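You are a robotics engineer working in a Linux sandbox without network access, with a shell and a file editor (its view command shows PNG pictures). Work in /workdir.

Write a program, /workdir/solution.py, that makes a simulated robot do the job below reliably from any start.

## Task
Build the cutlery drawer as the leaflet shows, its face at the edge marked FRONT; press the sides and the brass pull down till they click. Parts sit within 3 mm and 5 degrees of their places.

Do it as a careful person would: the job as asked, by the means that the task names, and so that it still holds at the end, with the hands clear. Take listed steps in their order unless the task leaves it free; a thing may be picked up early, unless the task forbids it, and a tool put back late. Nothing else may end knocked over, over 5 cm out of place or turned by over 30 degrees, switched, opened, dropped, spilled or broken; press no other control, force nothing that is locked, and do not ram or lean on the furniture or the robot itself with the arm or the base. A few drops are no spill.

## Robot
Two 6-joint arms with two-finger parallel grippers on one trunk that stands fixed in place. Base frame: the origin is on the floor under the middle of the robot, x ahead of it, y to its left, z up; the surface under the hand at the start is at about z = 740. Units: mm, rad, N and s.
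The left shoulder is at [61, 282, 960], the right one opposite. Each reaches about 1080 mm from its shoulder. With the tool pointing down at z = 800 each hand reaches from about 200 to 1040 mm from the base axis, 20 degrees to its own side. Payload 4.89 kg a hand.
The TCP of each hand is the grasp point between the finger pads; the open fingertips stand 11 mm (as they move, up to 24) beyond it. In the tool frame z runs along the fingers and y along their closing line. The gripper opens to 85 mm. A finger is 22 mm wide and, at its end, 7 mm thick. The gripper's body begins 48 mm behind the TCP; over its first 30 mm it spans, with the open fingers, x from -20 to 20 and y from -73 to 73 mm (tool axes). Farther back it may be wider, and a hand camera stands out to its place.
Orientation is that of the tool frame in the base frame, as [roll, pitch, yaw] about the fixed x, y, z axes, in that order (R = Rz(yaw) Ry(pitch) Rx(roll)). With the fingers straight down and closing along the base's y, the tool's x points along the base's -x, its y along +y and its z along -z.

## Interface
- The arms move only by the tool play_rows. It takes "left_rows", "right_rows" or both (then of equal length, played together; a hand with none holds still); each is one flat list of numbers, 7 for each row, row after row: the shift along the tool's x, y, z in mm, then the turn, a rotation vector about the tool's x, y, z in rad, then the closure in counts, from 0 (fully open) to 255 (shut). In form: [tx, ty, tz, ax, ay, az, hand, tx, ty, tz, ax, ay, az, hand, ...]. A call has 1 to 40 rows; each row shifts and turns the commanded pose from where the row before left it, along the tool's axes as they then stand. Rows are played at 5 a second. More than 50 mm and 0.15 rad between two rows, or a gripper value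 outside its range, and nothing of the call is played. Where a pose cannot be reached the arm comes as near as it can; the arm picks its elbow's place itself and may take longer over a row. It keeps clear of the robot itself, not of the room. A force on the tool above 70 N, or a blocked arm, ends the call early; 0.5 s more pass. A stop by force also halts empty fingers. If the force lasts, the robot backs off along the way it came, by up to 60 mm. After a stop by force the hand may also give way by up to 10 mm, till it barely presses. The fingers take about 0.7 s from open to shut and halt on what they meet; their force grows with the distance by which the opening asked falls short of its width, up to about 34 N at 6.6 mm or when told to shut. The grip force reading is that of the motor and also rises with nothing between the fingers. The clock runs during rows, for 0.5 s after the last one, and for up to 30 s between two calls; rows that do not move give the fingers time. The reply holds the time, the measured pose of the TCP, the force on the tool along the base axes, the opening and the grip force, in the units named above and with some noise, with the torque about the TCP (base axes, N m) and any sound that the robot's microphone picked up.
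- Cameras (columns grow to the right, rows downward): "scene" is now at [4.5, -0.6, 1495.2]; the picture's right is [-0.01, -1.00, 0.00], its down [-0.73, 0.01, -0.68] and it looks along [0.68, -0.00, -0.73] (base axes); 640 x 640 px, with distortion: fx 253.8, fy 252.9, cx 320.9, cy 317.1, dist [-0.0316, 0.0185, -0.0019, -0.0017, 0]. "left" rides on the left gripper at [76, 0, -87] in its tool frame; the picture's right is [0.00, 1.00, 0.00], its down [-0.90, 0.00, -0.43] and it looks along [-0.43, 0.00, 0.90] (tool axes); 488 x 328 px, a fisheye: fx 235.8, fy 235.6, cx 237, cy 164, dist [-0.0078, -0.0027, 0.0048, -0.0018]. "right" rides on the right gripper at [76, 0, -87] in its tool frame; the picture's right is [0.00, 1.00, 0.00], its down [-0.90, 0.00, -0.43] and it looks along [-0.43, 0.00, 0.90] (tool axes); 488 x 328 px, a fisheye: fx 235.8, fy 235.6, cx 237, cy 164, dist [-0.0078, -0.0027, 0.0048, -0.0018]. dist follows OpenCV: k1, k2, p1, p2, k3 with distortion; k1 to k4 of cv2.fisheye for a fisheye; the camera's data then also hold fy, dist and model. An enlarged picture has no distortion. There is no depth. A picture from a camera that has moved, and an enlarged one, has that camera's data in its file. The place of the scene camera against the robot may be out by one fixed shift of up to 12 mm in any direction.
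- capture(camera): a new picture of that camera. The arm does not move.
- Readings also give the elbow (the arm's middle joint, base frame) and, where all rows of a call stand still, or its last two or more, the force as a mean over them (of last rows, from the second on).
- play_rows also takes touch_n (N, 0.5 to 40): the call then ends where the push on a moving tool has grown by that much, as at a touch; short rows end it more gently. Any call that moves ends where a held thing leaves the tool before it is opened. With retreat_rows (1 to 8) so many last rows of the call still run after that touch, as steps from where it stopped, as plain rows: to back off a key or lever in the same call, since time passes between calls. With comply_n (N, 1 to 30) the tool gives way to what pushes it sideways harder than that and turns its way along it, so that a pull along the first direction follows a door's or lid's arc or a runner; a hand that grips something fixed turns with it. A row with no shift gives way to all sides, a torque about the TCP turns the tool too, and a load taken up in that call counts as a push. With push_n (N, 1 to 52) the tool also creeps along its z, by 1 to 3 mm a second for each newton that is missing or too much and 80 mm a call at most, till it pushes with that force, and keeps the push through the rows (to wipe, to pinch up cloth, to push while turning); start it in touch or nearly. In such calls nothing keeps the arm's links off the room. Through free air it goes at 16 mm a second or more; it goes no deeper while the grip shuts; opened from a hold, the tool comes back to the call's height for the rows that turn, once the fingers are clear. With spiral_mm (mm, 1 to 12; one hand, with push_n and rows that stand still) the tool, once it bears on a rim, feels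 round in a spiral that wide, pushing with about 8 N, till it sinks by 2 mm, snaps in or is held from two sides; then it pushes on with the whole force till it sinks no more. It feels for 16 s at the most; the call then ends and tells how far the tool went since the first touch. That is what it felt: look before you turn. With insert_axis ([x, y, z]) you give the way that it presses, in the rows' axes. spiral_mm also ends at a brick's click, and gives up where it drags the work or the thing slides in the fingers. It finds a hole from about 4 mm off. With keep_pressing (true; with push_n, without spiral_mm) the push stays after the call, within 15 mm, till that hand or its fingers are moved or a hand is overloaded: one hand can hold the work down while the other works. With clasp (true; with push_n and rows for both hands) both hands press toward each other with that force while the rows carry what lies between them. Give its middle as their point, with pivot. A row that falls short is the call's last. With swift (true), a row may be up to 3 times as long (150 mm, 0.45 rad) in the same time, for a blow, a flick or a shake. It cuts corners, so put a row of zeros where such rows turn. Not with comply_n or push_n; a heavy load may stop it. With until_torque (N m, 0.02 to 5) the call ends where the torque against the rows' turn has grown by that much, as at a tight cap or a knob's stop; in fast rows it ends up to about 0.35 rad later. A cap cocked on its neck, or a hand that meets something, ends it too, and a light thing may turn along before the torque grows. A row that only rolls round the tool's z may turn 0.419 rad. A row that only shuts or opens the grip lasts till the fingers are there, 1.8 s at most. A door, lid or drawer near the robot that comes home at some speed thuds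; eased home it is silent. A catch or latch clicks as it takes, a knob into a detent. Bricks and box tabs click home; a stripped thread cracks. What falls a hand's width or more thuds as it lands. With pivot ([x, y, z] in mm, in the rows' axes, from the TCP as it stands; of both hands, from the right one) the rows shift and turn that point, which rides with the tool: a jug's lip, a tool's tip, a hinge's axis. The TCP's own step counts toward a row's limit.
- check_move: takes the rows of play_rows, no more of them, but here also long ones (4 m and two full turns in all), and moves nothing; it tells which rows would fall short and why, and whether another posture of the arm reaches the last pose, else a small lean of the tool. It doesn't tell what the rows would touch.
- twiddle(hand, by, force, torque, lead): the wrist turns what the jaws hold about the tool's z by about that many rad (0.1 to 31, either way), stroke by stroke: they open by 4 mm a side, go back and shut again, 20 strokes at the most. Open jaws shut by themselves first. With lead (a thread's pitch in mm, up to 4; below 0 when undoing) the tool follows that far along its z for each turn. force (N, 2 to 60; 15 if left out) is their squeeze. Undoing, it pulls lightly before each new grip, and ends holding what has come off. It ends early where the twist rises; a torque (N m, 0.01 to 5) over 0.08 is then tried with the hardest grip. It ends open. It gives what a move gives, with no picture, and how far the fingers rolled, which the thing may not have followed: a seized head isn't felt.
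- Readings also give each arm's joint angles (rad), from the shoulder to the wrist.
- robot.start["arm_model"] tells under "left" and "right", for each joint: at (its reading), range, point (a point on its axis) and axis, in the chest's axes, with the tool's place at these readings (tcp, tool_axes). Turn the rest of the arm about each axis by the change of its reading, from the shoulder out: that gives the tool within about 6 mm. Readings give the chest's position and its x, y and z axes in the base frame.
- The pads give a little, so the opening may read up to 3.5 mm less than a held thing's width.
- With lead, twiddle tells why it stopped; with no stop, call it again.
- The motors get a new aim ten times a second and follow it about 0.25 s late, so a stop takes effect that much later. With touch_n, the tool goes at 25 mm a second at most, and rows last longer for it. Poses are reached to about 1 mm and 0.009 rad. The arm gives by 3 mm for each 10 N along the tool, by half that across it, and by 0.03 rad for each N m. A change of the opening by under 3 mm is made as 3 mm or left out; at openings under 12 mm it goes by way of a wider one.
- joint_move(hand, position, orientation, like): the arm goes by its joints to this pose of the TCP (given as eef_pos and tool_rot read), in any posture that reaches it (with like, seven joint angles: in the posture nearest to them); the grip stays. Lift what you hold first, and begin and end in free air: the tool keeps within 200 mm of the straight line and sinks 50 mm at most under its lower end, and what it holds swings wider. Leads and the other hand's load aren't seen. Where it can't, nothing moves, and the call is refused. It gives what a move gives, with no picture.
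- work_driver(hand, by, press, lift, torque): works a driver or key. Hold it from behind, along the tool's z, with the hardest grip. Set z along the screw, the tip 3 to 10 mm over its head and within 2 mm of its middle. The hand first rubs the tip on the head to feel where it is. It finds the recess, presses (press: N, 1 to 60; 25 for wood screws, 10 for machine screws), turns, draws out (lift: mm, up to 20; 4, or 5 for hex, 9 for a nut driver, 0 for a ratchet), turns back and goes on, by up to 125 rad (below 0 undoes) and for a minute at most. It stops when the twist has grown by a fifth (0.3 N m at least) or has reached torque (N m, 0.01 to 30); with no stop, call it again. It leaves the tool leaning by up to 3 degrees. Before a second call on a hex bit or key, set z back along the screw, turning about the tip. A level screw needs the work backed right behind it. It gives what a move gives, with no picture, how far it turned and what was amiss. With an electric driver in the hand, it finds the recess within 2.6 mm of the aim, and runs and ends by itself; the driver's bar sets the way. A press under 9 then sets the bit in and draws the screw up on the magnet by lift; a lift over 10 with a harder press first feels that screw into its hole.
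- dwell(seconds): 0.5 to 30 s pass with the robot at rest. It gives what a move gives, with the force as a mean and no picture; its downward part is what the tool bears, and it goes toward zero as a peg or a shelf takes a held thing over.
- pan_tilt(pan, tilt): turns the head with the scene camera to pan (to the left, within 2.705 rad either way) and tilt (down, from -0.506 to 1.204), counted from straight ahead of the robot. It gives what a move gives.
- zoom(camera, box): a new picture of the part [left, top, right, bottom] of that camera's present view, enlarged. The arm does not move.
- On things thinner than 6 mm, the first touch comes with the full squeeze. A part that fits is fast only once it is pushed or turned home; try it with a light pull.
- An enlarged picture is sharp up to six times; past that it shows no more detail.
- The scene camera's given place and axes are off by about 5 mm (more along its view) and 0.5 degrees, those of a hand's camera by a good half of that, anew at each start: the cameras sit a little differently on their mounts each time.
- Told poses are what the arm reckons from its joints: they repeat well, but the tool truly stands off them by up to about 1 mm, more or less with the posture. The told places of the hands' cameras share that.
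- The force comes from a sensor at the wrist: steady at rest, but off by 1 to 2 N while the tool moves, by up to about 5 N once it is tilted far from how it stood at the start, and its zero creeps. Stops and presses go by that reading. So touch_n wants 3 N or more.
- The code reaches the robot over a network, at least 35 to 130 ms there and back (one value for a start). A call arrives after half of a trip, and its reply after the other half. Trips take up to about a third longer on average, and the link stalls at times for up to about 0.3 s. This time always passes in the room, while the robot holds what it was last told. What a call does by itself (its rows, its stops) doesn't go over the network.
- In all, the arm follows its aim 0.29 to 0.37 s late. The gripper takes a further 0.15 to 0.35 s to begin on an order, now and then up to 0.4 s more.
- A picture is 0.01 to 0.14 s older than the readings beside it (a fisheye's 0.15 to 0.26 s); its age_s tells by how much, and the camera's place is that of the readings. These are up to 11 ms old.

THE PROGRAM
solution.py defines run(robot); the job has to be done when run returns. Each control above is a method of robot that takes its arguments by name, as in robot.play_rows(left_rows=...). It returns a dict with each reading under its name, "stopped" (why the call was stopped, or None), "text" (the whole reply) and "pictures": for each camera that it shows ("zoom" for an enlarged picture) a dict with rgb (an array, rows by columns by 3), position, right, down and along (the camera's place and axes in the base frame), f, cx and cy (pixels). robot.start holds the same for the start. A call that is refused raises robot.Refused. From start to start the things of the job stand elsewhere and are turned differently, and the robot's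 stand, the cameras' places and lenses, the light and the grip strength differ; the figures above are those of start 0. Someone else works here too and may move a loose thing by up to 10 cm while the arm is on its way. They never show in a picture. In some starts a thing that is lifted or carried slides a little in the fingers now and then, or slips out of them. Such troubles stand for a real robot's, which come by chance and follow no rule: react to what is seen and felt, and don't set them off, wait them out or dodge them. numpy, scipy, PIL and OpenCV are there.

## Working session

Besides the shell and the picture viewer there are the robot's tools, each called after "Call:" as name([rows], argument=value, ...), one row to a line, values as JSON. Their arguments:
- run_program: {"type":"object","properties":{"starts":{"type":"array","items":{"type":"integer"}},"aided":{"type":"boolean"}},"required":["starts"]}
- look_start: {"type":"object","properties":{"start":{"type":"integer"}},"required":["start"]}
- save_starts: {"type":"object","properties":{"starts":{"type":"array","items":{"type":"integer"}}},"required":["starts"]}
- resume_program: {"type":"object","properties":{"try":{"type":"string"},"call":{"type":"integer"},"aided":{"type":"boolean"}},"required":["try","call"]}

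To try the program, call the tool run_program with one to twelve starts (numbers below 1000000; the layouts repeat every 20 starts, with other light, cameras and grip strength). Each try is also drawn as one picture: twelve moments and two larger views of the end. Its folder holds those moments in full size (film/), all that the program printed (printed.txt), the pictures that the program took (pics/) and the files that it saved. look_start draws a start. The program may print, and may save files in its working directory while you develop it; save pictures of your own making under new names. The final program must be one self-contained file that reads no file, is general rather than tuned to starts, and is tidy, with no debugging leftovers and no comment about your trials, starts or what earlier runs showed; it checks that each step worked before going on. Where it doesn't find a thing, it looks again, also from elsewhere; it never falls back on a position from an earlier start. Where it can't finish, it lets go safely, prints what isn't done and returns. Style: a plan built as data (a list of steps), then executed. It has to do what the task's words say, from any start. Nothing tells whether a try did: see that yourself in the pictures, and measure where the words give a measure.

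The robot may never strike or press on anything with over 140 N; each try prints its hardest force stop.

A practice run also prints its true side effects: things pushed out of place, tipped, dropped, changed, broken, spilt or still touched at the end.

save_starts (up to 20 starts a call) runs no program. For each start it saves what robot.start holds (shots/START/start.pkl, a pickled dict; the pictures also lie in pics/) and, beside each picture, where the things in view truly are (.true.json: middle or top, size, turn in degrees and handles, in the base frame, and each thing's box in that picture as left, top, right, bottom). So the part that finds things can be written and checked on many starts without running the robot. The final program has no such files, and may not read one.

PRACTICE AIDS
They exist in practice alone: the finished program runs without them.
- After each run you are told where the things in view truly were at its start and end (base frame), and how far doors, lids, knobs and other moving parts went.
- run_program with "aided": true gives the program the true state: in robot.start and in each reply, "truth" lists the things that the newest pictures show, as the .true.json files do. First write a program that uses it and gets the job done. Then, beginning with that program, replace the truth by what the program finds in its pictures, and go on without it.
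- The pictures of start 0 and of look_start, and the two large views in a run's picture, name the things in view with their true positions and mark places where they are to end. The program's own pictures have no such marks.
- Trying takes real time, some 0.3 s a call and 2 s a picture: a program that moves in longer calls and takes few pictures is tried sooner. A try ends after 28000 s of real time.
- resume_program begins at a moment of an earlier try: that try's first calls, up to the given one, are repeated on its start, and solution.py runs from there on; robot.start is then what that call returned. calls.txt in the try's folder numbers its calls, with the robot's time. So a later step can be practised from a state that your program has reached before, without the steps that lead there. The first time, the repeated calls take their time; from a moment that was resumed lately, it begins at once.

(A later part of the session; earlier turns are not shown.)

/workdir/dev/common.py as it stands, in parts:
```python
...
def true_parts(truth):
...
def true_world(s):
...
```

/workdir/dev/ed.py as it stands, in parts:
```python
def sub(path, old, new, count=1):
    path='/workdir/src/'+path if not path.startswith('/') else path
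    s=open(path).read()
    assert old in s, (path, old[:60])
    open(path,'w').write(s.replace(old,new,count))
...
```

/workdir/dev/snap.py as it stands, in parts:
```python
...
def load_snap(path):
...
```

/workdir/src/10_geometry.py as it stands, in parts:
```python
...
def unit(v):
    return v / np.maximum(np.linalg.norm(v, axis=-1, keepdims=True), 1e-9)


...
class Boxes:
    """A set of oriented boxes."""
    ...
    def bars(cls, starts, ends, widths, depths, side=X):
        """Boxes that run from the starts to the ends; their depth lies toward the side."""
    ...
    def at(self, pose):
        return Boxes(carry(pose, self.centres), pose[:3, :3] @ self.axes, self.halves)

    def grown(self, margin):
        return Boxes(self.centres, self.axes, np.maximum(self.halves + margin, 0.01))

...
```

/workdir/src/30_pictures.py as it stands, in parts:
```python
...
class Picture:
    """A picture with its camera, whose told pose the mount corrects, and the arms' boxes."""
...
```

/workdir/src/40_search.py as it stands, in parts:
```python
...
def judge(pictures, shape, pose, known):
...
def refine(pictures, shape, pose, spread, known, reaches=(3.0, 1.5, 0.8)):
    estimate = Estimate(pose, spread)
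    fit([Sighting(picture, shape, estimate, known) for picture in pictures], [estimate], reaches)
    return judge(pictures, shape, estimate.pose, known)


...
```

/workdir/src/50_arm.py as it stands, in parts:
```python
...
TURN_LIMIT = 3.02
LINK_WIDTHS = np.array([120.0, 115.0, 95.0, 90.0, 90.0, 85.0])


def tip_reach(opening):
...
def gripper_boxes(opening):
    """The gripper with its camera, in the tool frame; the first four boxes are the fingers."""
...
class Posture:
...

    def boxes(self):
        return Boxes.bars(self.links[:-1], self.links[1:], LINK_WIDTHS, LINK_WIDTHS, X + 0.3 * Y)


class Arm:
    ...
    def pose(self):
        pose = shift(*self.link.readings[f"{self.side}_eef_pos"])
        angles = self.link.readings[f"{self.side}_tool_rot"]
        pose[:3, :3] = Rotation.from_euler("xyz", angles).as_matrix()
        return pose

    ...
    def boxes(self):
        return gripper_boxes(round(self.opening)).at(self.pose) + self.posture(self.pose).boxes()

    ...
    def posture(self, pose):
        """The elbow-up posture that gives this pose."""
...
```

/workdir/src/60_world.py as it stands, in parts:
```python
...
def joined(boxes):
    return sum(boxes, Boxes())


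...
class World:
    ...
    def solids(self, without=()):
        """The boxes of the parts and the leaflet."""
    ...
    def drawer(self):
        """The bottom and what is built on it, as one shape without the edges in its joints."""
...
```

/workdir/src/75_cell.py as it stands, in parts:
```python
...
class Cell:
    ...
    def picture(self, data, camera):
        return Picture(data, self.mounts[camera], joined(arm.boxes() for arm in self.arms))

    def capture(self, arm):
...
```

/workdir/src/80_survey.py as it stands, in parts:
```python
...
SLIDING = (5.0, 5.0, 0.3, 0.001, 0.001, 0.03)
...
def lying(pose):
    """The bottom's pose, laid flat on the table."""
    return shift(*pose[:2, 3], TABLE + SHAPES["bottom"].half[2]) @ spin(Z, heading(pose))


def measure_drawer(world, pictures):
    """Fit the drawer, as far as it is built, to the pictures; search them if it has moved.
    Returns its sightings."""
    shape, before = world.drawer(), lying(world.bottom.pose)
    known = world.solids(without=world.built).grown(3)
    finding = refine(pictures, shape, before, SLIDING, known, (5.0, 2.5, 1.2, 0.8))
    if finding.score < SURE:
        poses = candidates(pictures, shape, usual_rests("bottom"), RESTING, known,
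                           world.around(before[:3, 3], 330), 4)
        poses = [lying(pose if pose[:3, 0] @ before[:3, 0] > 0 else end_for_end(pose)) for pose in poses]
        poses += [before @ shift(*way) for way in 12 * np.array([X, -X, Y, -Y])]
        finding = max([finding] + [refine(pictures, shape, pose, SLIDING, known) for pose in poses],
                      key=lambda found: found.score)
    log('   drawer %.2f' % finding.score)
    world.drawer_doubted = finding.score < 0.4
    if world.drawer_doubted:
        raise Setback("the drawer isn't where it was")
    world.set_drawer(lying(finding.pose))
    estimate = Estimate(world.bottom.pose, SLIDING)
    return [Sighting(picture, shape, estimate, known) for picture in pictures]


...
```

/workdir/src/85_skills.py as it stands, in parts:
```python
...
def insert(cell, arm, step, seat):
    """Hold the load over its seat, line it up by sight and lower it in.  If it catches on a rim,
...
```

```bash
cd /workdir && cat src/85_skills.py src/90_plan.py src/95_run.py
```

```text
# ---------------------------------------------------------------------------------------------
# What the hands do
# ---------------------------------------------------------------------------------------------

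HELD = (1.5, 0.05, 4.0, 0.0005, 0.05, 0.0005)
SLIDES = [[shift(z=sink) @ spin(Y, tilt) for sink in (0, -6) for tilt in (0, -0.07, 0.07, -0.18, 0.18)],
          [shift(along) for along in (0, -2.5, 2.5)]]
STILL_HELD = (0.4, 0.05, 0.6, 0.0005, 0.002, 0.0005)
SEATED = (1.5, 1.5, 4.0, 0.03, 0.03, 0.01)
MISFITS = [[shift(z=rise) for rise in (0, 5, 11)] + [shift(y=off) for off in (-9, -4, 4, 9)]]
NUDGES = ((0, 0), (0, 0), (0, 1.5), (0, -1.5), (2, 0), (-2, 0))
LOOK_DISTANCE = 110.0
GIVE = 0.26
FIRM, GENTLE = 50.0, 12.0


def stand_off(cell, tool, opening):
    """The tool's pose, backed off till the fingers, open or shut, are clear of everything."""
    obstacles, fingers = cell.world.obstacles(), gripper_boxes(opening) + gripper_boxes(0)
    poses = [tool @ shift(z=-back) for back in np.arange(15.0, 120.0, 3.0)]
    return next((pose for pose in poses if fingers.at(pose).gap(obstacles) > 6), poses[-1])


def close_on(arm, part, grasp):
    """Slide the open fingers over the part and shut them on it."""
    start = arm.aim
    met = arm.touch(part.pose @ grasp.tool, 8)
    if not met:
        arm.set_opening(0)
    if met or abs(arm.opening - grasp.width) > 3.5:
        arm.set_opening(grasp.opening)
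        arm.move(start, step=15.0)
        raise Setback(f"the {arm.side} hand got no hold of the {part.name}")
    error = difference(arm.pose, part.pose @ grasp.tool) * (1, 0, 1, 0, 1, 0)
    arm.load, arm.grasp = part, grasp
    arm.hold = inverse(grasp.tool @ make_pose(error[:3], error[3:]))


def take(cell, arm, part, grasp):
    """Look at the part from some way off and from close by, then take hold of it."""
    arm.set_opening(grasp.opening)
    cell.travel(arm, within_reach(arm, part.pose @ grasp.tool @ shift(z=-LOOK_DISTANCE)))
    pictures = cell.close_ups(arm, part)
    confirm(cell.world, part, pictures)
    cell.travel(arm, stand_off(cell, part.pose @ grasp.tool, grasp.opening))
    confirm(cell.world, part, cell.close_ups(arm, part), earlier=pictures)
    arm.move(stand_off(cell, part.pose @ grasp.tool, grasp.opening))
    close_on(arm, part, grasp)


def let_go(cell, arm):
    """Open the fingers and draw them off the part."""
    arm.load = None
    arm.set_opening(arm.grasp.opening)
    arm.move(stand_off(cell, arm.aim, arm.grasp.opening), step=15.0)


def lift(cell, arm):
    """Raise the load straight up till it is free."""
    part, start = arm.load, arm.aim
    height = free_height(part.boxes(), cell.world.obstacles(without=[part]), 6.0) + 10
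    if arm.touch(raised(start, height), 15):
        arm.touch(start, 15)
        let_go(cell, arm)
        raise Setback(f"the {part.name} is stuck")


def pick(cell, transfer, part):
    """Pick the part up, unless the arm holds it already."""
    if transfer.arm.load is not part:
        cell.engage(transfer.arm)
        take(cell, transfer.arm, part, transfer.grasp)
        lift(cell, transfer.arm)


def show_load(cell, arm):
    """If the scene camera sees a thin load edge on, turn it; returns whether it was turned."""
    place, obstacles = arm.load.pose[:3, 3], cell.world.obstacles(without=[arm.load])
    sight = unit(cell.overview.eye - place)
    if arm.grasp.width > 20 or abs(arm.aim[:3, 1] @ sight) > 0.4:
        return False
    for turn, inward in itertools.product((0.5, -0.5, 0.8, -0.8, 1.2, -1.2), (0, 40)):
        nearer = place + inward * toward_base(arm, place)
        pose = shift(*nearer) @ spin(Z, turn) @ shift(*-place) @ arm.aim
        posture = arm.posture(pose)
        if (abs(pose[:3, 1] @ sight) > 0.5 and clearance(arm.moving().at(pose), obstacles) > 12
                and posture.easy and abs(posture.turn - arm.posture(arm.aim).turn) < 2):
            cell.travel(arm, pose)
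            return True
    return False


def measure_load(cell, arm, with_drawer=False, anew=True):
    """Measure how the load sits between the pads, along which it may have slid."""
    world, part, tool = cell.world, arm.load, arm.pose
    pictures = cell.close_ups(arm, part, [part, *world.built] if with_drawer else [part])
    drawer = measure_drawer(world, pictures) if with_drawer else []
    pivot = tool @ shift(z=6) @ spin(Y, np.arctan2(tool[2, 0], tool[2, 2]))
    spread, rounds = (HELD, SLIDES) if anew else (STILL_HELD, [[np.eye(4)]])
    measure_part(world, part, pictures, pivot, spread, rounds, drawer)
    arm.hold = inverse(tool) @ part.pose


def set_down(cell, arm, goal):
    """Carry the load to a place on the table and leave it there."""
    part = arm.load
    cell.travel(arm, raised(goal, TRAVEL_MARGIN + 5) @ inverse(arm.hold))
    show_load(cell, arm)
    measure_load(cell, arm)
    cell.travel(arm, raised(goal, 8) @ inverse(arm.hold))
    arm.touch(raised(goal, -6) @ inverse(arm.hold), 4)
    part.pose = goal
    let_go(cell, arm)


def hand_over(cell, part, giver, meeting, taker):
    """Pass the part from one hand to the other."""
    pick(cell, giver, part)
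    cell.travel(giver.arm, meeting @ inverse(giver.arm.hold))
    measure_load(cell, giver.arm)
    take(cell, taker.arm, part, taker.grasp)
    let_go(cell, giver.arm)
    cell.travel(giver.arm, giver.arm.aim @ shift(z=-50))
    cell.rest(giver.arm)


def line_up(cell, arm, tool_at, height):
    """Bring the load to this height over its seat, and correct its place by sight."""
    world, part = cell.world, arm.load
    cell.travel(arm, tool_at(height + 20))
    edge_on = show_load(cell, arm)
    measure_load(cell, arm, with_drawer=True)
    if edge_on:
        cell.travel(arm, tool_at(height + 20))
    for _ in range(4):
        arm.move(tool_at(height))
        expected = inverse(world.bottom.pose) @ part.pose
        measure_load(cell, arm, with_drawer=True, anew=not edge_on)
        if apart(part.shape, inverse(world.bottom.pose) @ part.pose, expected) < 1.5:
            break
    arm.move(tool_at(height))


def pass_rim(arm, tool_at, rim):
    """Ease the load past a rim, shaking it a little; returns whether it hangs free again."""
    arm.play([arm.aim] * 3)
    free = arm.force[2]
    log('   reach', (difference(arm.pose, arm.aim) * K6).round(1))
    if arm.touch(tool_at(rim + 1.5), 8):
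        return False
    shakes = [(0, 0, -1), (1, 0, -1.5), (0, 1, -1.5), (-1, 0, -2), (0, -1, -2), (0, 0, -3), (0, 0, -4.5)]
    poses = [tool_at(rim + z, 1.2 * x, 1.2 * y) for x, y, z in shakes for _ in range(2)]
    stopped = arm.play(poses + poses[-1:] * 2, touch_n=20)
    log('   rim', rim, 'force', arm.force - (0, 0, free), arm.moment, stopped)
    return not stopped and arm.force[2] - free < 1.4


def insert(cell, arm, step, seat):
    """Hold the load over its seat, line it up by sight and lower it in.  If it catches on a rim,
    try again, later also a little aside."""
    world, part, top = cell.world, arm.load, step.rims[0]

    def tool_at(height, x=0.0, y=0.0):
        over = shift(x, y - step.lead * np.clip(height / top, 0, 1), height)
        return world.bottom.pose @ over @ seat @ shift(*nudge) @ inverse(arm.hold)

    cell.engage(arm)
    for nudge in NUDGES:
        line_up(cell, arm, tool_at, top + 5)
        if all(pass_rim(arm, tool_at, rim) for rim in step.rims):
            arm.touch(tool_at(-3), 20 if part.shape.catches else 10)
        short = (inverse(world.bottom.pose) @ part.pose)[2, 3] - seat[2, 3]
        log('   short %.1f' % short, nudge)
        if cell.clicked or short < min(top / 2, 6.5):
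            return let_go(cell, arm)
        arm.move(raised(arm.aim, top + 20 - short), step=14.0)
    world.drawer_doubted = True
    raise Setback(f"the {part.name} doesn't go in")


def fingertip_on(cell, places):
    """Set shut fingertips on the first of the places; returns their arm and its force reading
    from before the touch."""
    plan = plan_fingertip(cell.arms, places, cell.world.obstacles())
    if plan is None:
        raise Setback("no hand reaches the place to press on")
    arm, pose = plan
    cell.engage(arm)
    arm.set_opening(0)
    cell.travel(arm, raised(pose, 15))
    free = arm.force
    if not arm.touch(raised(pose, -12), 5):
        arm.move(raised(pose, 15))
        raise Setback("there was nothing to press on")
    return arm, free


def press(cell, part, place, force):
    """Press on a place on the part's top, harder and harder up to the force or till it clicks.
    The push is aimed into the bottom, so as not to lever the drawer.  Returns the tool's pose."""
    bottom, point = cell.world.bottom.pose, carry(part.pose, (*place, part.shape.half[2]))
    foot = carry(bottom, np.clip(carry(inverse(bottom), point), -123, 123) * (1, 1, 0))
    arm, free = fingertip_on(cell, [point])
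    start, latched = arm.aim, cell.link.latched
    for _ in range(12):
        push = arm.force - free
        wanted = min(push[2] + 20, force + 7) * unit(point - foot)
        log('   pressing', arm.pose[:3, 3] - start[:3, 3], arm.aim[:3, 3] - start[:3, 3], push, 'wanted', wanted)
        if (push[2] > force or cell.link.latched != latched
                or arm.play([shift(*(GIVE * (push - wanted))) @ arm.aim] * 3)):
            break
    pressed = arm.pose
    log('   pressed', arm.pose[:3, 3] - start[:3, 3], arm.force - free, 'excess %.1f' % gripper_boxes(0).at(pressed).gap(part.boxes()))
    arm.move(start, raised(start, 15), step=15.0)
    return pressed


def click_home(cell, parts):
    """Press on those of the parts that have catches till all of them hold; returns whether they do."""
    parts = [part for part in parts if part.shape.catches]
    for part, place in ((part, place) for part in parts for place in part.shape.catches):
        if cell.link.latched < len(parts):
            press(cell, part, place, FIRM)
    return cell.link.latched >= len(parts)


def drag(cell, part, place, way, force):
    """Draw a part over the table with the fingertips, which press on a place on its top."""
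    arm, _ = fingertip_on(cell, [place, place + way])
    poses = arm.way(arm.aim, shift(*way) @ arm.aim, max(5.0, np.linalg.norm(way) / 36))
    arm.play([arm.aim] * 3 + poses, push_n=force)
    part.pose = shift(*way) @ part.pose
    arm.move(raised(arm.aim, 30), step=15.0)


def inspect(cell, part, seat):
    """Look at a part in its seat; returns its shift and turn from there."""
    world, place = cell.world, part.pose[:3, 3]
    arm = min(cell.arms, key=lambda arm: np.linalg.norm(arm.aim[:3, 3] - place))
    if np.linalg.norm(arm.aim[:3, 3] - place) < 150:
        cell.travel(arm, within_reach(arm, arm.aim @ shift(z=-60)))
    else:
        cell.view(arm, place, 220)
    pictures = cell.close_ups(arm, part, [part, *world.built])
    drawer = measure_drawer(world, pictures)
    part.pose = world.bottom.pose @ seat
    score = measure_part(world, part, pictures, part.pose, SEATED, MISFITS, drawer)
    if score < 0.35 and not cell.clicked:
        part.lose()
        raise Setback(f"the {part.name} isn't in its seat")
    log('   off', (difference(part.pose, world.bottom.pose @ seat) * K6).round(1))
    return difference(part.pose, world.bottom.pose @ seat)


def get_clear(cell):
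    """Raise the hands that are low."""
    world = cell.world
    for arm in cell.arms:
        arm.aim = arm.pose
        boxes = arm.moving().at(arm.aim)
        if boxes.lowest() < TABLE + 110:
            height = free_height(boxes, world.obstacles(without=[arm.load]), 8.0)
            arm.touch(raised(arm.aim, height + (0 if arm.load else 15)), 15)
        if not arm.load and arm.aim[2, 3] < TABLE + 140:
            cell.travel(arm, within_reach(arm, raised(arm.aim, TABLE + 150 - arm.aim[2, 3])))


# ---------------------------------------------------------------------------------------------
# The leaflet's steps
# ---------------------------------------------------------------------------------------------

@dataclass(eq=False)
class Step:
    """A part and its seat.  The rims are the heights over the seat at which the part enters
    holes or grooves.  It starts down in front of its seat by the lead, to keep it off its
    neighbours."""
    part: str
    seat: np.ndarray
    rims: tuple
    lead: float = 0.0


ACROSS = np.pi / 2
ASSEMBLY = [
    Step("left side", seat("left side", -123, 0, yaw=ACROSS), (9,)),
    Step("right side", seat("right side", 123, 0, yaw=ACROSS), (9,)),
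    Step("inner front", seat("inner front", 0, -123), (68,)),
    Step("back", seat("back", 0, 123), (68,)),
    Step("cross divider", seat("cross divider", 0, 58), (68,)),
    *(Step("long divider", seat("long divider", x, -32.5, yaw=ACROSS), (68, 45)) for x in LONG_SLOTS),
    *(Step("short divider", seat("short divider", x, 90.5, yaw=ACROSS), (68, 45)) for x in SHORT_SLOTS),
    Step("face", seat("face", 0, -145.2, foot=3), (77, 20), lead=2.5),
    Step("pull", seat("pull", 0, -153.4, foot=82), (16,)),
    Step("till", seat("till", 0, 88, foot=57), (23,), lead=1.5),
]


# ---------------------------------------------------------------------------------------------
# Carrying out the plan
# ---------------------------------------------------------------------------------------------

ATTEMPTS = 12
TOLERANCE = 2.0


def park(cell, part, keep_clear, onward=None):
    """Set the part down out of the way; returns whether there was a way to."""
    transfer = plan_parking(cell.arms, cell.world, part, keep_clear, onward)
    if transfer:
        pick(cell, transfer, part)
        set_down(cell, transfer.arm, transfer.goal)
    return transfer is not None


def pass_on(cell, part, goal):
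    """Get the part from one hand into the other; returns whether there was a way to."""
    handover = plan_handover(cell.arms, cell.world, part, goal)
    if handover:
        hand_over(cell, part, *handover)
    return handover is not None


def draw_out(cell, part):
    """Draw the part to where it is easier to take; returns whether there was a way to."""
    way = None if holder(cell.arms, part) else plan_drag(cell.arms, cell.world, part)
    if way is not None:
        drag(cell, part, top_of(part), way, 8)
        part.lose()
        get_clear(cell)
        find(cell, part)
    return way is not None


def prepare(cell):
    """Clear a site that the arms reach well, bring the bottom there and read its print."""
    world, bottom = cell.world, cell.world.bottom
    find_lost(cell)
    site = plan_site(cell.arms, world, ASSEMBLY)
    log('site', site[:2, 3] - bottom.pose[:2, 3])
    keep_clear = (swept(bottom.shape.boxes, bottom.pose, site).grown(-30)
                  + finished_drawer(ASSEMBLY).at(site))
    hindrances = in_the_way(world, site, ASSEMBLY) + [arm.load for arm in cell.arms if arm.load]
    for part in reversed(dict.fromkeys(hindrances)):
        if not park(cell, part, keep_clear):
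            draw_out(cell, part)
            raise Setback(f"the {part.name} is in the way")
    way = site[:3, 3] - bottom.pose[:3, 3]
    if np.linalg.norm(way) > 10:
        drag(cell, bottom, top_of(bottom) + 60 * unit(way), way, 20)
    pictures = look_at_drawer(cell)
    if not turn_to_front(world, pictures):
        raise Setback("the word FRONT isn't to be seen")
    if apart(bottom.shape, bottom.pose, site) > 35:
        raise Setback("the bottom isn't at its site")


def fetch(cell, part, step):
    """Get the part into a hand that can seat it; returns the transfer that is left to do."""
    world = cell.world
    for _ in range(4):
        goal = world.bottom.pose @ step.seat
        transfer = plan_transfer(cell.arms, world, part, goal)
        if transfer:
            pick(cell, transfer, part)
            return transfer
        drawer = finished_drawer(ASSEMBLY).at(world.bottom.pose)
        if not (park(cell, part, drawer, goal) or pass_on(cell, part, goal)
                or draw_out(cell, part) or park(cell, part, drawer)):
            break
    if not holder(cell.arms, part):
        for doubted in [other for other in world.loose if other.boxes().gap(part.boxes()) < 25]:
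            doubted.lose()
    raise Setback(f"no hand can take the {part.name} to its seat")


def secure(cell, part, step):
    """Press the part home and make sure that it is; returns whether it is."""
    world = cell.world
    seat = inverse(world.bottom.pose) @ nearest_alike(
        part.shape, world.bottom.pose @ step.seat, part.pose)
    fast = click_home(cell, [part, *world.built])
    off = inspect(cell, part, seat)
    if part.shape.catches:
        return fast
    if np.hypot(*off[:2]) > TOLERANCE or np.abs(off[3:]).max() > 0.06:
        return False
    if abs(off[2]) < TOLERANCE:
        return True
    part.pose = upright(part.shape, part.pose)
    fingers = gripper_boxes(0).at(press(cell, part, (0, 0), GENTLE))
    return fingers.gap(part.shape.boxes.at(world.bottom.pose @ seat)) < TOLERANCE


def nearly_seated(cell, part, step):
    goal = cell.world.bottom.pose @ step.seat
    off = np.abs(difference(nearest_alike(part.shape, part.pose, goal), goal))
    return not holder(cell.arms, part) and np.all(off < (4, 4, 12, 0.1, 0.1, 0.05))


def build_in(cell, step):
    """Take a part to its seat, unless it is there, and see it home."""
    world, part = cell.world, cell.world.next_part(step.part)
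    if world.drawer_doubted:
        look_at_drawer(cell)
    if cell.clicked:
        part.pose = world.bottom.pose @ step.seat
    if not holder(cell.arms, part):
        find_lost(cell)
    if part.pose is None:
        find(cell, part)
    if not (nearly_seated(cell, part, step) and secure(cell, part, step)):
        transfer = fetch(cell, part, step)
        log('transfer', transfer.arm.side, transfer.cost)
        insert(cell, transfer.arm, step, inverse(world.bottom.pose) @ transfer.goal)
        if not secure(cell, part, step):
            raise Setback(f"the {part.name} doesn't go home")
    part.seat = step.seat
    world.set_drawer(world.bottom.pose)


def check_catches(cell):
    if not click_home(cell, cell.world.built):
        raise Setback("not all catches were heard to click")


def finish(cell):
    """Set down what is still held, and take the hands away."""
    for arm in cell.arms:
        if arm.load and not park(cell, arm.load, Boxes()):
            raise Setback(f"there is no place to leave the {arm.load.name}")
    get_clear(cell)
    for arm in cell.arms:
        cell.rest(arm)


def persist(cell, action, *arguments):
    """Carry out an action, and after a setback try it again; returns the last setback if all
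    attempts fail, else None."""
    trouble = None
    for _ in range(ATTEMPTS):
        try:
            if trouble:
                get_clear(cell)
            action(cell, *arguments)
            return None
        except Setback as setback:
            log('SETBACK', setback)
            trouble = setback
    return trouble


PLAN = [("finding the parts", survey), ("laying out the bottom", prepare),
        *((f"building in the {step.part}", build_in, step) for step in ASSEMBLY),
        ("making sure of the catches", check_catches)]


def run(robot):
    cell = Cell(robot, [step.part for step in ASSEMBLY])
    for index, (_, action, *arguments) in enumerate(PLAN):
        trouble = persist(cell, action, *arguments)
        if trouble:
            print(f"Given up: {trouble}. Not done: {', '.join(name for name, *_ in PLAN[index:])}.")
            break
    trouble = persist(cell, finish)
    if trouble:
        print(f"The hands aren't clear: {trouble}.")
```

```bash
cd /workdir && cat dev/build.sh dev/hooks.py dev/hooks2.py dev/snap.py dev/brief.sh dev/lg.sh; ls runs | tail -15; ls runs/021_start100 | head -30
```

```text
#!/bin/bash
# usage: build.sh [extra files appended]
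cd /workdir; cat src/[0-9]*.py "$@" > solution.py; python3 -m py_compile solution.py
# ---- development hooks (never part of the final program) ----
import time, pickle, traceback
np.set_printoptions(precision=2, suppress=True, linewidth=200)
K6 = np.array([1, 1, 1, 1e3, 1e3, 1e3])
NAMES={'drawer bottom':'bottom','drawer back':'back','drawer face':'face','top till':'till','left drawer side':'left side','right drawer side':'right side','edge pull':'pull'}
LOG = open("log.txt", "w")
def log(*a):
    print(*a, file=LOG, flush=True)
def true_parts(truth):
    out=[]
    for t in truth:
        n=NAMES.get(t['name'],t['name'])
        if n not in SHAPES: continue
        P=shift(*t['centre'])@spin(Z,np.radians(t['yaw']))
        if 'side' in n: P=P@spin(Z,np.pi/2)@shift(z=4.5)
        if n=='face': P=P@shift(y=-11.5,z=0.5)
        if n=='cross divider' and t.get('tilt',0)>60: P=P@spin(X,np.pi/2)
        out.append((n,P,t))
    return out
def err(part, truth):
    es=[difference(part.pose@S,P) for n,P,t in true_parts(truth) if n==part.name for S in (part.shape.symmetries if part.name!='bottom' else [np.eye(4)])]
    return min(es,key=lambda e:np.linalg.norm(e[:3])+50*np.linalg.norm(e[3:])) if es else None
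# ---- tracing ----
CELL = []
def _truth(): return CELL[0].link.readings.get('truth') or []
def _now(): return '%.0f' % CELL[0].link.readings['time_s']
CALLS=[0]
_call = Link.call
def _call2(self, control, **a):
    CALLS[0] += 1
    r = _call(self, control, **a)
    h = r['text'].partition('heard:')[2].strip()
    if h or (r['stopped'] and 'as was asked' not in r['stopped']): log('   call', CALLS[0], control, '|', (r['stopped'] or '')[:90], '| heard', h)
    return r
Link.call = _call2
_init = Cell.__init__
def _init2(self, *a):
    _init(self, *a); CELL.append(self)
Cell.__init__ = _init2
SHOTS = []
_pic = Cell.picture
def _pic2(self, data, camera):
    p = _pic(self, data, camera); p.data, p.cam, p.n = data, camera, CALLS[0]; return p
Cell.picture = _pic2
def trace(name, after=None):
    f = globals()[name]
    @__import__('functools').wraps(f)
    def g(*a, **k):
        log(f'[{_now()}s #{CALLS[0]} cpu{time.process_time():.0f}]', name, *[getattr(x, 'name', None) or getattr(x, 'part', None) or getattr(x, 'side', '') for x in a if not isinstance(x,(Cell,World))])
        r = f(*a, **k)
        if after: after(r, *a)
        return r
    globals()[name] = g
def _e(part):
    e = err(part, _truth()) if part.pose is not None else None
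    return None if e is None else (e * K6).round(1)
def _snap(tag, world, part, pictures):
    pickle.dump(dict(tag=tag, part=world.parts.index(part), last=part.last_pose, truth=_truth(), pics=[(p.data, p.cam, p.mount.pose, (p.arms.centres, p.arms.axes, p.arms.halves)) for p in pictures],
        parts=[(p.name, p.pose, p.seat) for p in world.parts + [world.leaflet]], racks=(world.racks.centres, world.racks.axes, world.racks.halves), table=world.table, tools=[a.pose for a in CELL[0].arms]), open(f'snap_{CALLS[0]:03d}_{tag}.pkl', 'wb'))
_confirm = confirm
def confirm(world, part, pictures, earlier=()):
    b = part.pose; _snap('confirm', world, part, [*earlier, *pictures])
    _confirm(world, part, pictures, earlier)
    log('   confirm', (difference(part.pose, b) * K6).round(1), 'err', _e(part))
_mp = measure_part
def measure_part(world, part, pictures, pivot, spread, starts, drawer):
    b = part.pose; _snap('measure', world, part, pictures)
    r = _mp(world, part, pictures, pivot, spread, starts, drawer)
    e = err(world.bottom, _truth())
    log('   part %.2f' % r, (difference(part.pose, b) * K6).round(1), 'err', _e(part), *(['drawer', (difference(world.bottom.pose, LASTB[0]) * K6).round(1)[[0,1,5]], 'err', None if e is None else e[:3].round(1)] if drawer else []))
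    return r
_sa = search_around
def search_around(world, part, pictures, near):
    keep, part.last_pose = part.last_pose, near; _snap('find', world, part, pictures); part.last_pose = keep
    r = _sa(world, part, pictures, near)
    if r: log('   at', r.pose[:3,3], 'up', r.pose[2,:3], 'err', _e(Part(part.name, r.pose)))
    return r
LASTB=[None]
_md = measure_drawer
def measure_drawer(world, pictures):
    LASTB[0] = world.bottom.pose
    return _md(world, pictures)
for _n in ('survey', 'prepare', 'build_in', 'find', 'look_for', 'pick', 'set_down', 'insert', 'press', 'inspect', 'drag', 'hand_over', 'get_clear', 'park', 'secure'):
    if _n in globals(): trace(_n)
def _state(cell):
    w = cell.world
    return dict(parts=[(p.pose, p.seat, p.last_pose) for p in w.parts + [w.leaflet]], racks=(w.racks.centres, w.racks.axes, w.racks.halves), table=w.table,
        mounts={k: m.pose for k, m in cell.mounts.items()}, closures=[a.closure for a in cell.arms], aims=[a.aim for a in cell.arms], start=START[0])
START = []
_persist = persist
def persist(cell, action, *a):
    index = next((i for i, p in enumerate(PLAN) if p[1] is action and p[2:] == a), len(PLAN))
    log(f'STEP {index} #{CALLS[0]}', a[0].part if a else '')
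    pickle.dump(dict(_state(cell), index=index, calls=CALLS[0]), open(f'state_{index:02d}.pkl', 'wb'))
    return _persist(cell, action, *a)
PLAN = [(n, globals()[f.__name__], *a) for n, f, *a in PLAN]
RESUME, STOP_AT = None, None
_run0 = run
def _run(robot):
    if not RESUME:
        START.append({k: v for k, v in robot.start.items() if k != 'truth'})
        return _run0(robot)
    s = pickle.load(open(f'/workdir/runs/{RESUME[0]}/state_{RESUME[1]:02d}.pkl', 'rb')); START.append(s['start'])
    now = dict(robot.start); robot.start = {**s['start'], **now, 'pictures': s['start']['pictures'], 'arm_model': s['start']['arm_model']}
    cell = Cell(robot, [st.part for st in ASSEMBLY]); w = cell.world; CALLS[0] = s['calls']
    for p, v in zip(w.parts + [w.leaflet], s['parts']): p.pose, p.seat, p.last_pose = v
    w.racks, w.table = Boxes(*s['racks']), s['table']
    for k, m in cell.mounts.items(): m.pose = m.prior = s['mounts'][k]
    cell.link.latched = sum(bool(p.shape.catches) for p in w.built)
    for a, c, aim in zip(cell.arms, s['closures'], s['aims']): a.closure, a.aim = c, aim
    for _, action, *a in PLAN[s['index']:STOP_AT]:
        if persist(cell, action, *a): break
def run(robot):
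    try:
        _run(robot)
    except Exception:
        log(traceback.format_exc()); print('EXC', traceback.format_exc()[-300:])
    log('end', _now(), CALLS[0], 'cpu', time.process_time())
exec(open('/workdir/dev/common.py').read())
def load_snap(path):
    if not path.startswith('/'):
        r,n=path.split(':'); path=glob.glob(f'/workdir/runs/{r}/snap_{int(n):03d}_*.pkl')[0]
    d=pickle.load(open(path,'rb'))
    w=World([s.part for s in ASSEMBLY])
    for p,(n,pose,seat_) in zip(w.parts+[w.leaflet],d['parts']): p.name,p.pose,p.seat=n,pose,seat_
    w.racks=Boxes(*d['racks']); w.table=d['table']
    pics=[]
    for data,c,m,a in d['pics']:
        p=Picture(data,Estimate(m,SCENE_DRIFT),Boxes(*a)); p.cam=c; p.drifts=c=='scene'; pics.append(p)
    return d,w,w.parts[d['part']],pics
def overlay(w,part,p,up=1,drawer=True):
    S=[Sighting(p,part.shape,Estimate(part.pose,RESTING),w.solids(without=[part]).grown(.5))] if part.pose is not None else []
    if drawer: S.append(Sighting(p,w.drawer(),Estimate(w.bottom.pose,RESTING),w.solids(without=w.built).grown(3)))
    return draw(S,up)
#!/bin/bash
# usage: brief.sh run_folder...  : one line a step
cd /workdir/runs
for r in "$@"; do echo "== $r $(tail -1 $r/log.txt | cut -c1-30)"; awk '/^STEP/{printf "| %s%s ", substr($4,1,2), substr($5,1,1)} /^   short/{printf "%s ",$2} /heard (snap|click)/{printf "snap "} /heard thud/{printf "THUD "} /SETBACK/{sub("SETBACK ","");printf "<%s> ",$0} /\] (find|hand_over|drag|set_down|press) /{printf "%s ",$4} /Traceback/{printf "EXC "} /force on the tool|blocked/{printf "FORCE "} END{print ""}' $r/log.txt | cut -c1-900; done
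#!/bin/bash
# usage: lg.sh run step_index [lines]
awk "/^STEP $2 /{f=1} f" /workdir/runs/$1/log.txt | sed -E 's/np.float64//g; s/ +/ /g; s/\[ /[/g; s/-0\. /0 /g; s/ 0\. / 0 /g; s/ cpu[0-9]+//' | cut -c1-170 | head -${3:-40}
018_start98
019_start50
020_start50
021_start100
021_start101
021_start102
021_start103
021_start104
021_start106
021_start107
021_start110
021_start113
021_start114
021_start117
021_start119
calls.txt
film.png
log.txt
printed.txt
snap_031_confirm.pkl
snap_033_confirm.pkl
snap_040_measure.pkl
snap_057_confirm.pkl
snap_059_confirm.pkl
snap_067_measure.pkl
snap_072_measure.pkl
snap_089_measure.pkl
snap_092_confirm.pkl
snap_094_confirm.pkl
snap_103_measure.pkl
snap_114_measure.pkl
snap_125_measure.pkl
snap_137_measure.pkl
snap_148_measure.pkl
snap_161_measure.pkl
snap_173_measure.pkl
snap_184_measure.pkl
snap_195_measure.pkl
snap_206_measure.pkl
snap_217_measure.pkl
snap_228_measure.pkl
snap_236_measure.pkl
solution.py
```

```bash
cd /workdir && bash dev/lg.sh 021_start117 5 70 | cut -c1-220
```

```text
STEP 5 #189 back
[378s #189] build_in back
[378s #189] pick back
 scores ((0.84), (0.84))
 confirm [0.6 -0.4 0 0. 0 -4. ] err [0.8 0.1 0 0 0 5.3]
 scores ((0.85), (0.84))
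 confirm [0.2 -0.4 0 0 0 0.5] err [1. -0.3 0 0 0 5.9]
transfer right 3.6152567732956173
[395s #198] insert right back 
 drawer 0.76
 part 0.76 [-1.4 0 -0.3 0.1 6.5 0.1] err [-0.8 -1.6 -0.1 5.7 4.5 0.1] drawer [1.6 0.6 0.6] err [0 0.2 0 ]
 drawer 0.78
 part 0.75 [-0.4 0 -0.8 0.1 0.6 0.1] err [-1.2 -2. -1. -1.4 0.1 7.2] drawer [-0.4 0.2 0.3] err [-0.4 0.3 -0.2]
 reach [-0.5 0 -0.4 -0.9 2.1 -3.6]
 rim 68 force [0.6 -1.4 4.1] [0.38 0.12 0.03] None
 short 65.0 (0, 0)
 drawer 0.74
 part 0.77 [0.7 0 0.2 0.3 -4.2 0.2] err [-0.9 -1.4 -1.4 -0.1 -3.2 7.4] drawer [0.5 0 -0.3] err [0.1 0.4 0 ]
 drawer 0.75
 part 0.80 [-0.3 0 0.6 0.2 0.3 0.1] err [-1.2 -1.4 -0.4 0.2 -2.8 7.5] drawer [-0.3 -0.4 0.5] err [-0.2 0 0 ]
 reach [0 0.1 -0.1 -0.2 -2.8 -3.7]
 rim 68 force [2.4 -1.2 1.2] [0.18 -0.09 -0.18] None
 short -0.4 (0, 0)
[434s #222] secure back back
[434s #222] inspect back 
 drawer 0.77
 part 0.83 [1.5 -0.1 -0.2 -0.3 1.4 1.7] err [-1. -1.7 -0.2 -0.3 1.4 5.1] drawer [0.2 -0.5 0.4] err [-0.1 -1.5 0 ]
 off [0.2 0.1 -0.1 -0.3 1.4 0.9]
STEP 6 #225 cross divider
[435s #225] build_in cross divider
[435s #225] pick cross divider
 scores ((0.86), (0.86))
 confirm [2.5 0.6 0 0. 0 6.7] err [-0.5 1.7 0.5 0 0 -1.9]
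 scores ((0.88), (0.86))
 confirm [0.1 -0.1 0 0 0 0.2] err [-0.3 1.6 0.5 0 0 -1.6]
transfer right 0.3494706525396839
[448s #233] insert right cross divider 
 drawer 0.81
 part 0.62 [-1.2 0 -0.6 -0.2 7.1 0 ] err [-0.8 -1. -0.8 1.4 11.1 8.4] drawer [-0.1 1. -0.4] err [-0.2 -0.6 0.1]
 drawer 0.85
 part 0.61 [-0.5 0 -0.1 -0.1 -0.1 0 ] err [-0.9 -1.4 -0.7 -0.7 2. 8.4] drawer [-0.5 -0.1 -0.4] err [-0.7 -0.6 0.1]
 reach [0. -0.5 0.4 -0.7 -2. -5. ]
 rim 68 force [0.5 -1. 2.4] [0.23 -0.03 -0.02] None
 short 64.3 (0, 0)
 drawer 0.84
 part 0.62 [0.3 0 0.4 -0.1 -18. 0 ] err [-0.4 -1. -0.2 -0.7 -16. 9.4] drawer [0.1 -0.1 0.6] err [-0.6 -0.7 0.1]
 drawer 0.84
 part 0.62 [0.6 0 0.3 -0.2 -0.5 0 ] err [-0.1 -1. 0 1. 1.5 8.4] drawer [0.3 -0.1 -1. ] err [-0.2 -0.8 0.2]
 reach [0.4 -0.9 -0.5 3. -1.5 -5.4]
 rim 68 force [1.8 0 1.4] [0.2 0.03 -0.13] None
 short 64.1 (0, 0)
 drawer 0.85
 part 0.59 [-0.2 0 -0.2 -0.1 -9.7 0 ] err [-0.7 -0.6 -0.5 2.9 -9.2 8.3] drawer [-0.1 0.3 0.8] err [-0.3 -0.5 0.1]
 drawer 0.83
 part 0.61 [-0.5 0 -0.2 -0.1 -0.4 0 ] err [-1.2 -0.6 -0.2 2.8 -0.6 8.3] drawer [-0.2 0 -0.3] err [-0.5 -0.6 0.1]
 reach [-0.2 -0.6 0.2 2.7 0.6 -4.9]
 rim 68 force [-0.9 -0.9 9.7] [-0.02 0.09 0.01] None
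 short 67.4 (0, 1.5)
 drawer 0.86
 part 0.64 [0.3 0 0.7 -0.2 4.4 0 ] err [-1. -0.2 0.3 2.6 3.7 0.4] drawer [0. -0.3 0.2] err [-0.5 -0.9 0.2]
 drawer 0.82
 part 0.65 [0.1 0 0.3 -0.2 -1. 0.1] err [-0.8 -0.3 -0.2 2.4 2.7 0.4] drawer [0.1 -0.2 -0.7] err [-0.5 -1.1 0.1]
 reach [0.7 0.9 -0.1 2.4 -2.7 2.5]
 rim 68 force [-3. 0 1.] [0.01 0.13 0 ] None
 short 0.2 (0, -1.5)
[511s #280] secure cross divider cross divider
[511s #280] inspect cross divider 
 drawer 0.85
 part 0.85 [0.9 0 0.2 -1. 0.8 -1.4] err [-0.4 -0.2 0.7 -1. 0.8 3. ] drawer [0 -0.7 1. ] err [-0.3 0.2 0 ]
 off [0.2 -0.2 0.2 -1. 0.8 -1. ]
```

```bash
cd /workdir && export OMP_NUM_THREADS=1 OPENBLAS_NUM_THREADS=1 && python3 - <<'E'
import sys; sys.path.insert(0,'/workdir/dev')
from ed import *
sub('src/50_arm.py','''    def boxes(self):
        return Boxes.bars(self.links[:-1], self.links[1:], LINK_WIDTHS, LINK_WIDTHS, X + 0.3 * Y)
''','''    def boxes(self, overhangs=0.0):
        """The links, each longer at both ends by its overhang."""
        more = unit(np.diff(self.links, axis=0)) * np.reshape(overhangs, (-1, 1))
        return Boxes.bars(self.links[:-1] - more, self.links[1:] + more, LINK_WIDTHS, LINK_WIDTHS,
                          X + 0.3 * Y)
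''')
sub('src/50_arm.py','''LINK_WIDTHS = np.array([120.0, 115.0, 95.0, 90.0, 90.0, 85.0])
''','''LINK_WIDTHS = np.array([120.0, 115.0, 95.0, 90.0, 90.0, 85.0])
JOINT_CAPS = np.array([60.0, 57.0, 47.0, 45.0, 45.0, 0.0])
''')
sub('src/50_arm.py','''    def boxes(self):
        return gripper_boxes(round(self.opening)).at(self.pose) + self.posture(self.pose).boxes()
''','''    def boxes(self, overhangs=0.0):
        gripper = gripper_boxes(round(self.opening)).at(self.pose)
        return gripper + self.posture(self.pose).boxes(overhangs)
''')
sub('src/75_cell.py','''        return Picture(data, self.mounts[camera], joined(arm.boxes() for arm in self.arms))
''','''        arms = joined(arm.boxes(JOINT_CAPS) for arm in self.arms)
        return Picture(data, self.mounts[camera], arms)
''')
sub('src/80_survey.py','''    world.drawer_doubted = finding.score < 0.4
''','''    close_by = judge(pictures[:1], shape, finding.pose, known)
    world.drawer_doubted = max(finding.score, close_by.score) < 0.4
''')
E
cat dev/ed.py; cat dev/common.py | head -60; cat dev/t_meas.py
```

```text
def sub(path, old, new, count=1):
    path='/workdir/src/'+path if not path.startswith('/') else path
    s=open(path).read()
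    assert old in s, (path, old[:60])
    open(path,'w').write(s.replace(old,new,count))
def between(path, first, last, new):
    """replace from the text `first` up to (not including) the text `last` (None = end)"""
    path='/workdir/src/'+path if not path.startswith('/') else path
    s=open(path).read(); a=s.index(first); b=s.index(last,a+1) if last else len(s)
    open(path,'w').write(s[:a]+new+s[b:])
import sys,pickle,glob,time,cv2,numpy as np
sys.path.insert(0,'/workdir/dev')
for f in sorted(glob.glob('/workdir/src/[0-9]*.py')): exec(compile(open(f).read(),f,'exec'))
from dump import mont
def log(*a): pass
NAMES={'drawer bottom':'bottom','drawer back':'back','drawer face':'face','top till':'till','left drawer side':'left side','right drawer side':'right side','edge pull':'pull'}
def true_parts(truth):
    out=[]
    for t in truth:
        n=NAMES.get(t['name'],t['name'])
        if n not in SHAPES: continue
        P=shift(*t['centre'])@spin(Z,np.radians(t['yaw']))
        if 'side' in n: P=P@spin(Z,np.pi/2)@shift(z=4.5)
        if n=='face': P=P@shift(y=-11.5,z=0.5)
        if n.endswith('divider'): P[2,3]=round(P[2,3]-0.5)+0.5 if abs(P[2,3]-746)>1 else P[2,3]
        if n.endswith('divider') and abs(t['foot_top_z'][1]-t['foot_top_z'][0]-45)<0.6: P[2,3]=t['foot_top_z'][0]+22.5
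        if n=='cross divider' and t.get('tilt',0)>60: P=P@spin(X,np.pi/2)
        out.append((n,P,t))
    return out
def load(s): return pickle.load(open(f'/workdir/data/{s}.pkl','rb'))
def draw(sightings,up=1,img=None):
    pic=sightings[0].picture
    im=cv2.resize(np.ascontiguousarray(pic.rgb),None,fx=up,fy=up,interpolation=cv2.INTER_CUBIC) if img is None else img
    for s in sightings:
        e,sup=s.support()
        for p,v in zip(s.picture.project(e.points),sup):
            cv2.circle(im,tuple(np.round(((p+0.5)*up-0.5)*16).astype(int)),12,(int(255*(1-v)),int(255*v),0),-1,cv2.LINE_AA,4)
    return im
def sumboxes(l):
    o=Boxes()
    for b in l: o=o+b
    return o
def pics_of(d,mounts):
    out=[]
    for sh in d['shots']:
        g=sumboxes([gripper_boxes(85).grown(1).at(sh['tools'][h]) for h in HANDS])
        p=Picture(sh['pic'],mounts[sh['cam']],g); p.tag=sh['tag']; p.cam=sh['cam']; out.append(p)
    return out
def new_mounts():
    m={h:Estimate(np.eye(4),[1.8,1.8,4.5,.004,.004,.004]) for h in HANDS}
    m['scene']=Estimate(np.eye(4),[10,10,12,.01,.01,.01]); return m
def calibrated(s):
    d=load(s); m=new_mounts(); pics=pics_of(d,m); parts=true_parts(d['truth'])
    B=[P for n,P,t in parts if n=='bottom'][0]
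    others=sumboxes([SHAPES[n].boxes.grown(3).at(P) for n,P,t in parts if n!='bottom'])
    e=Estimate(B,[10,10,0.3,.001,.001,.05])
    S=[Sighting(p,SHAPES['bottom'],e,others) for p in pics if p.tag.startswith('bottom')]
    fit(S,[e,m['left'],m['right']],(8,4,2,1))
    S=[Sighting(p,SHAPES['bottom'],e,others) for p in pics if p.tag.startswith('tile')]
    fit(S,[m['scene']],(30,15,8,4,2,1))
    parts=[(n,e.pose if n=='bottom' else P,t) for n,P,t in parts]
    return d,m,pics,parts
K6=np.array([1,1,1,1e3,1e3,1e3])
np.set_printoptions(precision=2,suppress=True,linewidth=200)
class FakeLink:
    def __init__(s,start): s.readings=dict(start)
def true_world(s):
    d=load(s); link=FakeLink(d['start']); arms=[Arm(link,h) for h in HANDS]
    w=World([st.part for st in ASSEMBLY])
    for n,P,t in true_parts(d['truth']):
exec(open('/workdir/dev/snap.py').read())
import re
def terr(name,pose,truth):
    es=[pose[:3,3]-P[:3,3] for n,P,t in true_parts(truth) if n==name]
    return min(es,key=np.linalg.norm)
def mp(world, part, pictures, pivot, spread, stages, drawer, pen):
    known = world.solids(without=[part]).grown(0.5); best=part.pose
    for starts in stages:
        fits=[]
        for start in starts:
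            estimate = Estimate(pivot @ start @ inverse(pivot) @ best, spread, pivot)
            sightings = [Sighting(picture, part.shape, estimate, known) for picture in pictures]
            fit(sightings, [estimate])
            score = judge(pictures, part.shape, estimate.pose, known).score
            fits.append((score - apart(part.shape, estimate.pose, part.pose) / 800 - pen*abs(start[0,3]), sightings))
        rating, sightings = max(fits, key=lambda fitted: fitted[0]); best=sightings[0].estimate.pose
    unknowns = [estimate for sighting in sightings + drawer for estimate in (sighting.estimate, sighting.picture.mount)]
    fit(sightings + drawer, list(dict.fromkeys(unknowns)), (1.5, 0.8))
    part.pose = sightings[0].estimate.pose
    if drawer: world.set_drawer(level(drawer[0].estimate.pose))
    return rating
XS=[shift(x) for x in (0,-2.5,2.5)]
V=[(0.8,[SLIDES],0),(2.0,[SLIDES],0),(1.0,[SLIDES,XS],0.004),(2.0,[SLIDES,XS],0.004)]
R=[]
for r in sys.argv[1:]:
  fs=sorted(glob.glob(f'/workdir/runs/{r}/snap_*.pkl'))
  for i,f in enumerate(fs):
    if not (f.endswith('measure.pkl') and fs[i-1].endswith('confirm.pkl')): continue
    out=[]
    for sx,stages,pen in V:
        d,w,part,pics=load_snap(f)
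        tool=min(d['tools'],key=lambda t:np.linalg.norm(t[:3,3]-part.pose[:3,3]))
        if np.linalg.norm(part.pose[:2,3]-w.bottom.pose[:2,3])>200 or not d['truth']: break
        m=Estimate(pics[0].mount.pose,HAND_DRIFT)
        for p in pics:
            if p.cam!='scene': p.mount=m
        pivot = tool @ shift(z=6) @ spin(Y, np.arctan2(tool[2, 0], tool[2, 2]))
        dr=measure_drawer(w,pics)
        sc=mp(w,part,pics,pivot,(sx,*HELD[1:]),stages,dr,pen)
        e=(terr(part.name,part.pose,d['truth'])-terr('bottom',w.bottom.pose,d['truth']))@part.pose[:3,:3]
        out.append(np.r_[sc,e])
    else:
        print(r[-2:],f[-15:-12],f'{part.name:13s}',*[f'| {o[0]:.2f} {o[1]:5.1f} {o[2]:4.1f}' for o in out],flush=True); R.append(out)
print(np.sqrt((np.array(R)**2).mean(0)))Traceback (most recent call last):
  File "<stdin>", line 3, in <module>
  File "/workdir/dev/ed.py", line 3, in sub
    s=open(path).read()
      ~~~~^^^^^^
FileNotFoundError: [Errno 2] No such file or directory: '/workdir/src/src/50_arm.py'
```

```bash
cd /workdir && export OMP_NUM_THREADS=1 OPENBLAS_NUM_THREADS=1 && python3 - <<'E'
import sys; sys.path.insert(0,'/workdir/dev')
from ed import *
sub('50_arm.py','''    def boxes(self):
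        return Boxes.bars(self.links[:-1], self.links[1:], LINK_WIDTHS, LINK_WIDTHS, X + 0.3 * Y)
''','''    def boxes(self, overhangs=0.0):
        """The links, each longer at both ends by its overhang."""
        more = unit(np.diff(self.links, axis=0)) * np.reshape(overhangs, (-1, 1))
        return Boxes.bars(self.links[:-1] - more, self.links[1:] + more, LINK_WIDTHS, LINK_WIDTHS,
                          X + 0.3 * Y)
''')
sub('50_arm.py','''LINK_WIDTHS = np.array([120.0, 115.0, 95.0, 90.0, 90.0, 85.0])
''','''LINK_WIDTHS = np.array([120.0, 115.0, 95.0, 90.0, 90.0, 85.0])
JOINT_CAPS = np.array([60.0, 57.0, 47.0, 45.0, 45.0, 0.0])
''')
sub('50_arm.py','''    def boxes(self):
        return gripper_boxes(round(self.opening)).at(self.pose) + self.posture(self.pose).boxes()
''','''    def boxes(self, overhangs=0.0):
        gripper = gripper_boxes(round(self.opening)).at(self.pose)
        return gripper + self.posture(self.pose).boxes(overhangs)
''')
sub('75_cell.py','''        return Picture(data, self.mounts[camera], joined(arm.boxes() for arm in self.arms))
''','''        arms = joined(arm.boxes(JOINT_CAPS) for arm in self.arms)
        return Picture(data, self.mounts[camera], arms)
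''')
sub('80_survey.py','''    world.drawer_doubted = finding.score < 0.4
''','''    close_by = judge(pictures[:1], shape, finding.pose, known)
    world.drawer_doubted = max(finding.score, close_by.score) < 0.4
''')
E
cat > dev/t_caps.py <<'E'
# drawer scores and errors with and without the joint caps
exec(open('/workdir/dev/snap.py').read())
arms=true_world(20)[1]
def terr(name,pose,truth):
    return min([pose[:3,3]-P[:3,3] for n,P,t in true_parts(truth) if n==name],key=np.linalg.norm)
R=[]
for r in sys.argv[1:]:
  fs=sorted(glob.glob(f'/workdir/runs/{r}/snap_*_measure.pkl'))
  for f in fs[::3]:
    out=[]
    for caps in (0,1):
        d,w,part,pics=load_snap(f)
        if np.linalg.norm(part.pose[:2,3]-w.bottom.pose[:2,3])>200 or not d['truth']: break
        if caps:
            for p in pics:
                g=len(gripper_boxes(20)); B=p.arms
                p.arms=joined(B[k*(g+6):k*(g+6)+g]+arms[k].posture(d['tools'][k]).boxes(JOINT_CAPS) for k in (0,1))
        shape,known=w.drawer(),w.solids(without=w.built).grown(3)
        fd=refine(pics,shape,lying(w.bottom.pose),SLIDING,known,(5.0,2.5,1.2,0.8))
        out+= [fd.score, judge(pics[:1],shape,fd.pose,known).score, judge(pics,part.shape,part.pose,w.solids(without=[part])).merit]
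    else:
        print(r[-3:],f[-15:-12],f'{part.name:13s}',np.round(out,2),flush=True)
E
python3 dev/t_caps.py 021_start100 021_start113 021_start106
```

```text
100 089 left side     [  0.88   0.65 213.33   0.88   0.65 213.33]
100 125 right side    [  0.68   0.69 135.83   0.8    0.7  135.83]
100 161 right side    [  0.74   0.85 170.25   0.88   0.85 170.25]
100 195 right side    [  0.63   0.59 182.49   0.76   0.61 182.49]
100 228 right side    [  0.7    0.77 165.42   0.84   0.77 165.42]
113 054 left side     [ 0.65  0.71 84.99  0.83  0.71 84.99]
113 077 left side     [  0.74   0.78 194.     0.92   0.78 194.  ]
113 127 right side    [ 0.45  0.8  62.09  0.66  0.81 62.09]
113 167 right side    [ 0.44  0.8  77.9   0.66  0.8  77.9 ]
113 200 right side    [ 0.42  0.82 66.86  0.67  0.83 66.86]
106 110 left side     [  0.83   0.44 136.43   0.83   0.44 136.43]
106 146 right side    [  0.88   0.71 166.99   0.88   0.71 166.99]
106 173 inner front   [  0.84   0.57 131.52   0.84   0.57 131.52]
106 197 back          [ 0.84  0.62 -8.72  0.84  0.62 -8.72]
106 211 back          [  0.84   0.6  106.83   0.84   0.6  106.83]
106 233 back          [  0.84   0.68 114.58   0.84   0.68 114.58]
106 261 cross divider [  0.79   0.6  194.77   0.79   0.6  194.77]
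106 292 long divider  [ 0.76  0.65 99.52  0.76  0.65 99.52]
106 322 long divider  [ 0.75  0.65 90.98  0.75  0.65 90.98]
106 354 long divider  [  0.72   0.6  111.34   0.72   0.6  111.34]
```

```bash
cd /workdir && awk 'length>100 && !/^\s*log\(/ && !/^ *log\(/ {print FILENAME":"FNR": "length}' src/*.py; python3 -m pyflakes --version 2>/dev/null; cat src/[0-9]*.py | grep -v '^\s*log(' > /tmp/clean.py; python3 - <<'E'
import ast,re,collections
s=open('/tmp/clean.py').read()
t=ast.parse(s)
names=set()
for n in ast.walk(t):
    if isinstance(n,(ast.FunctionDef,ast.ClassDef)): names.add(n.name)
for n in t.body:
    if isinstance(n,ast.Assign):
        for x in ast.walk(n.targets[0]):
            if isinstance(x,ast.Name): names.add(x.id)
c=collections.Counter(re.findall(r'[A-Za-z_]\w*',s))
print([n for n in names if c[n]<2])
print(len(s.splitlines()), len(s))
E
```

```text
src/30_pictures.py:192: 101
src/40_search.py:57: 101
src/60_world.py:50: 104
src/70_planning.py:122: 103
src/70_planning.py:176: 101
src/70_planning.py:283: 101
src/70_planning.py:286: 101
src/70_planning.py:345: 103
src/70_planning.py:346: 102
src/75_cell.py:49: 103
src/80_survey.py:135: 101
src/80_survey.py:169: 101
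src/80_survey.py:305: 105
src/85_skills.py:6: 104
src/85_skills.py:151: 105
src/85_skills.py:219: 103
src/90_plan.py:23: 102
src/90_plan.py:24: 104
['highest', '__len__', 'OTHER', 'moment']
2432 110287
```

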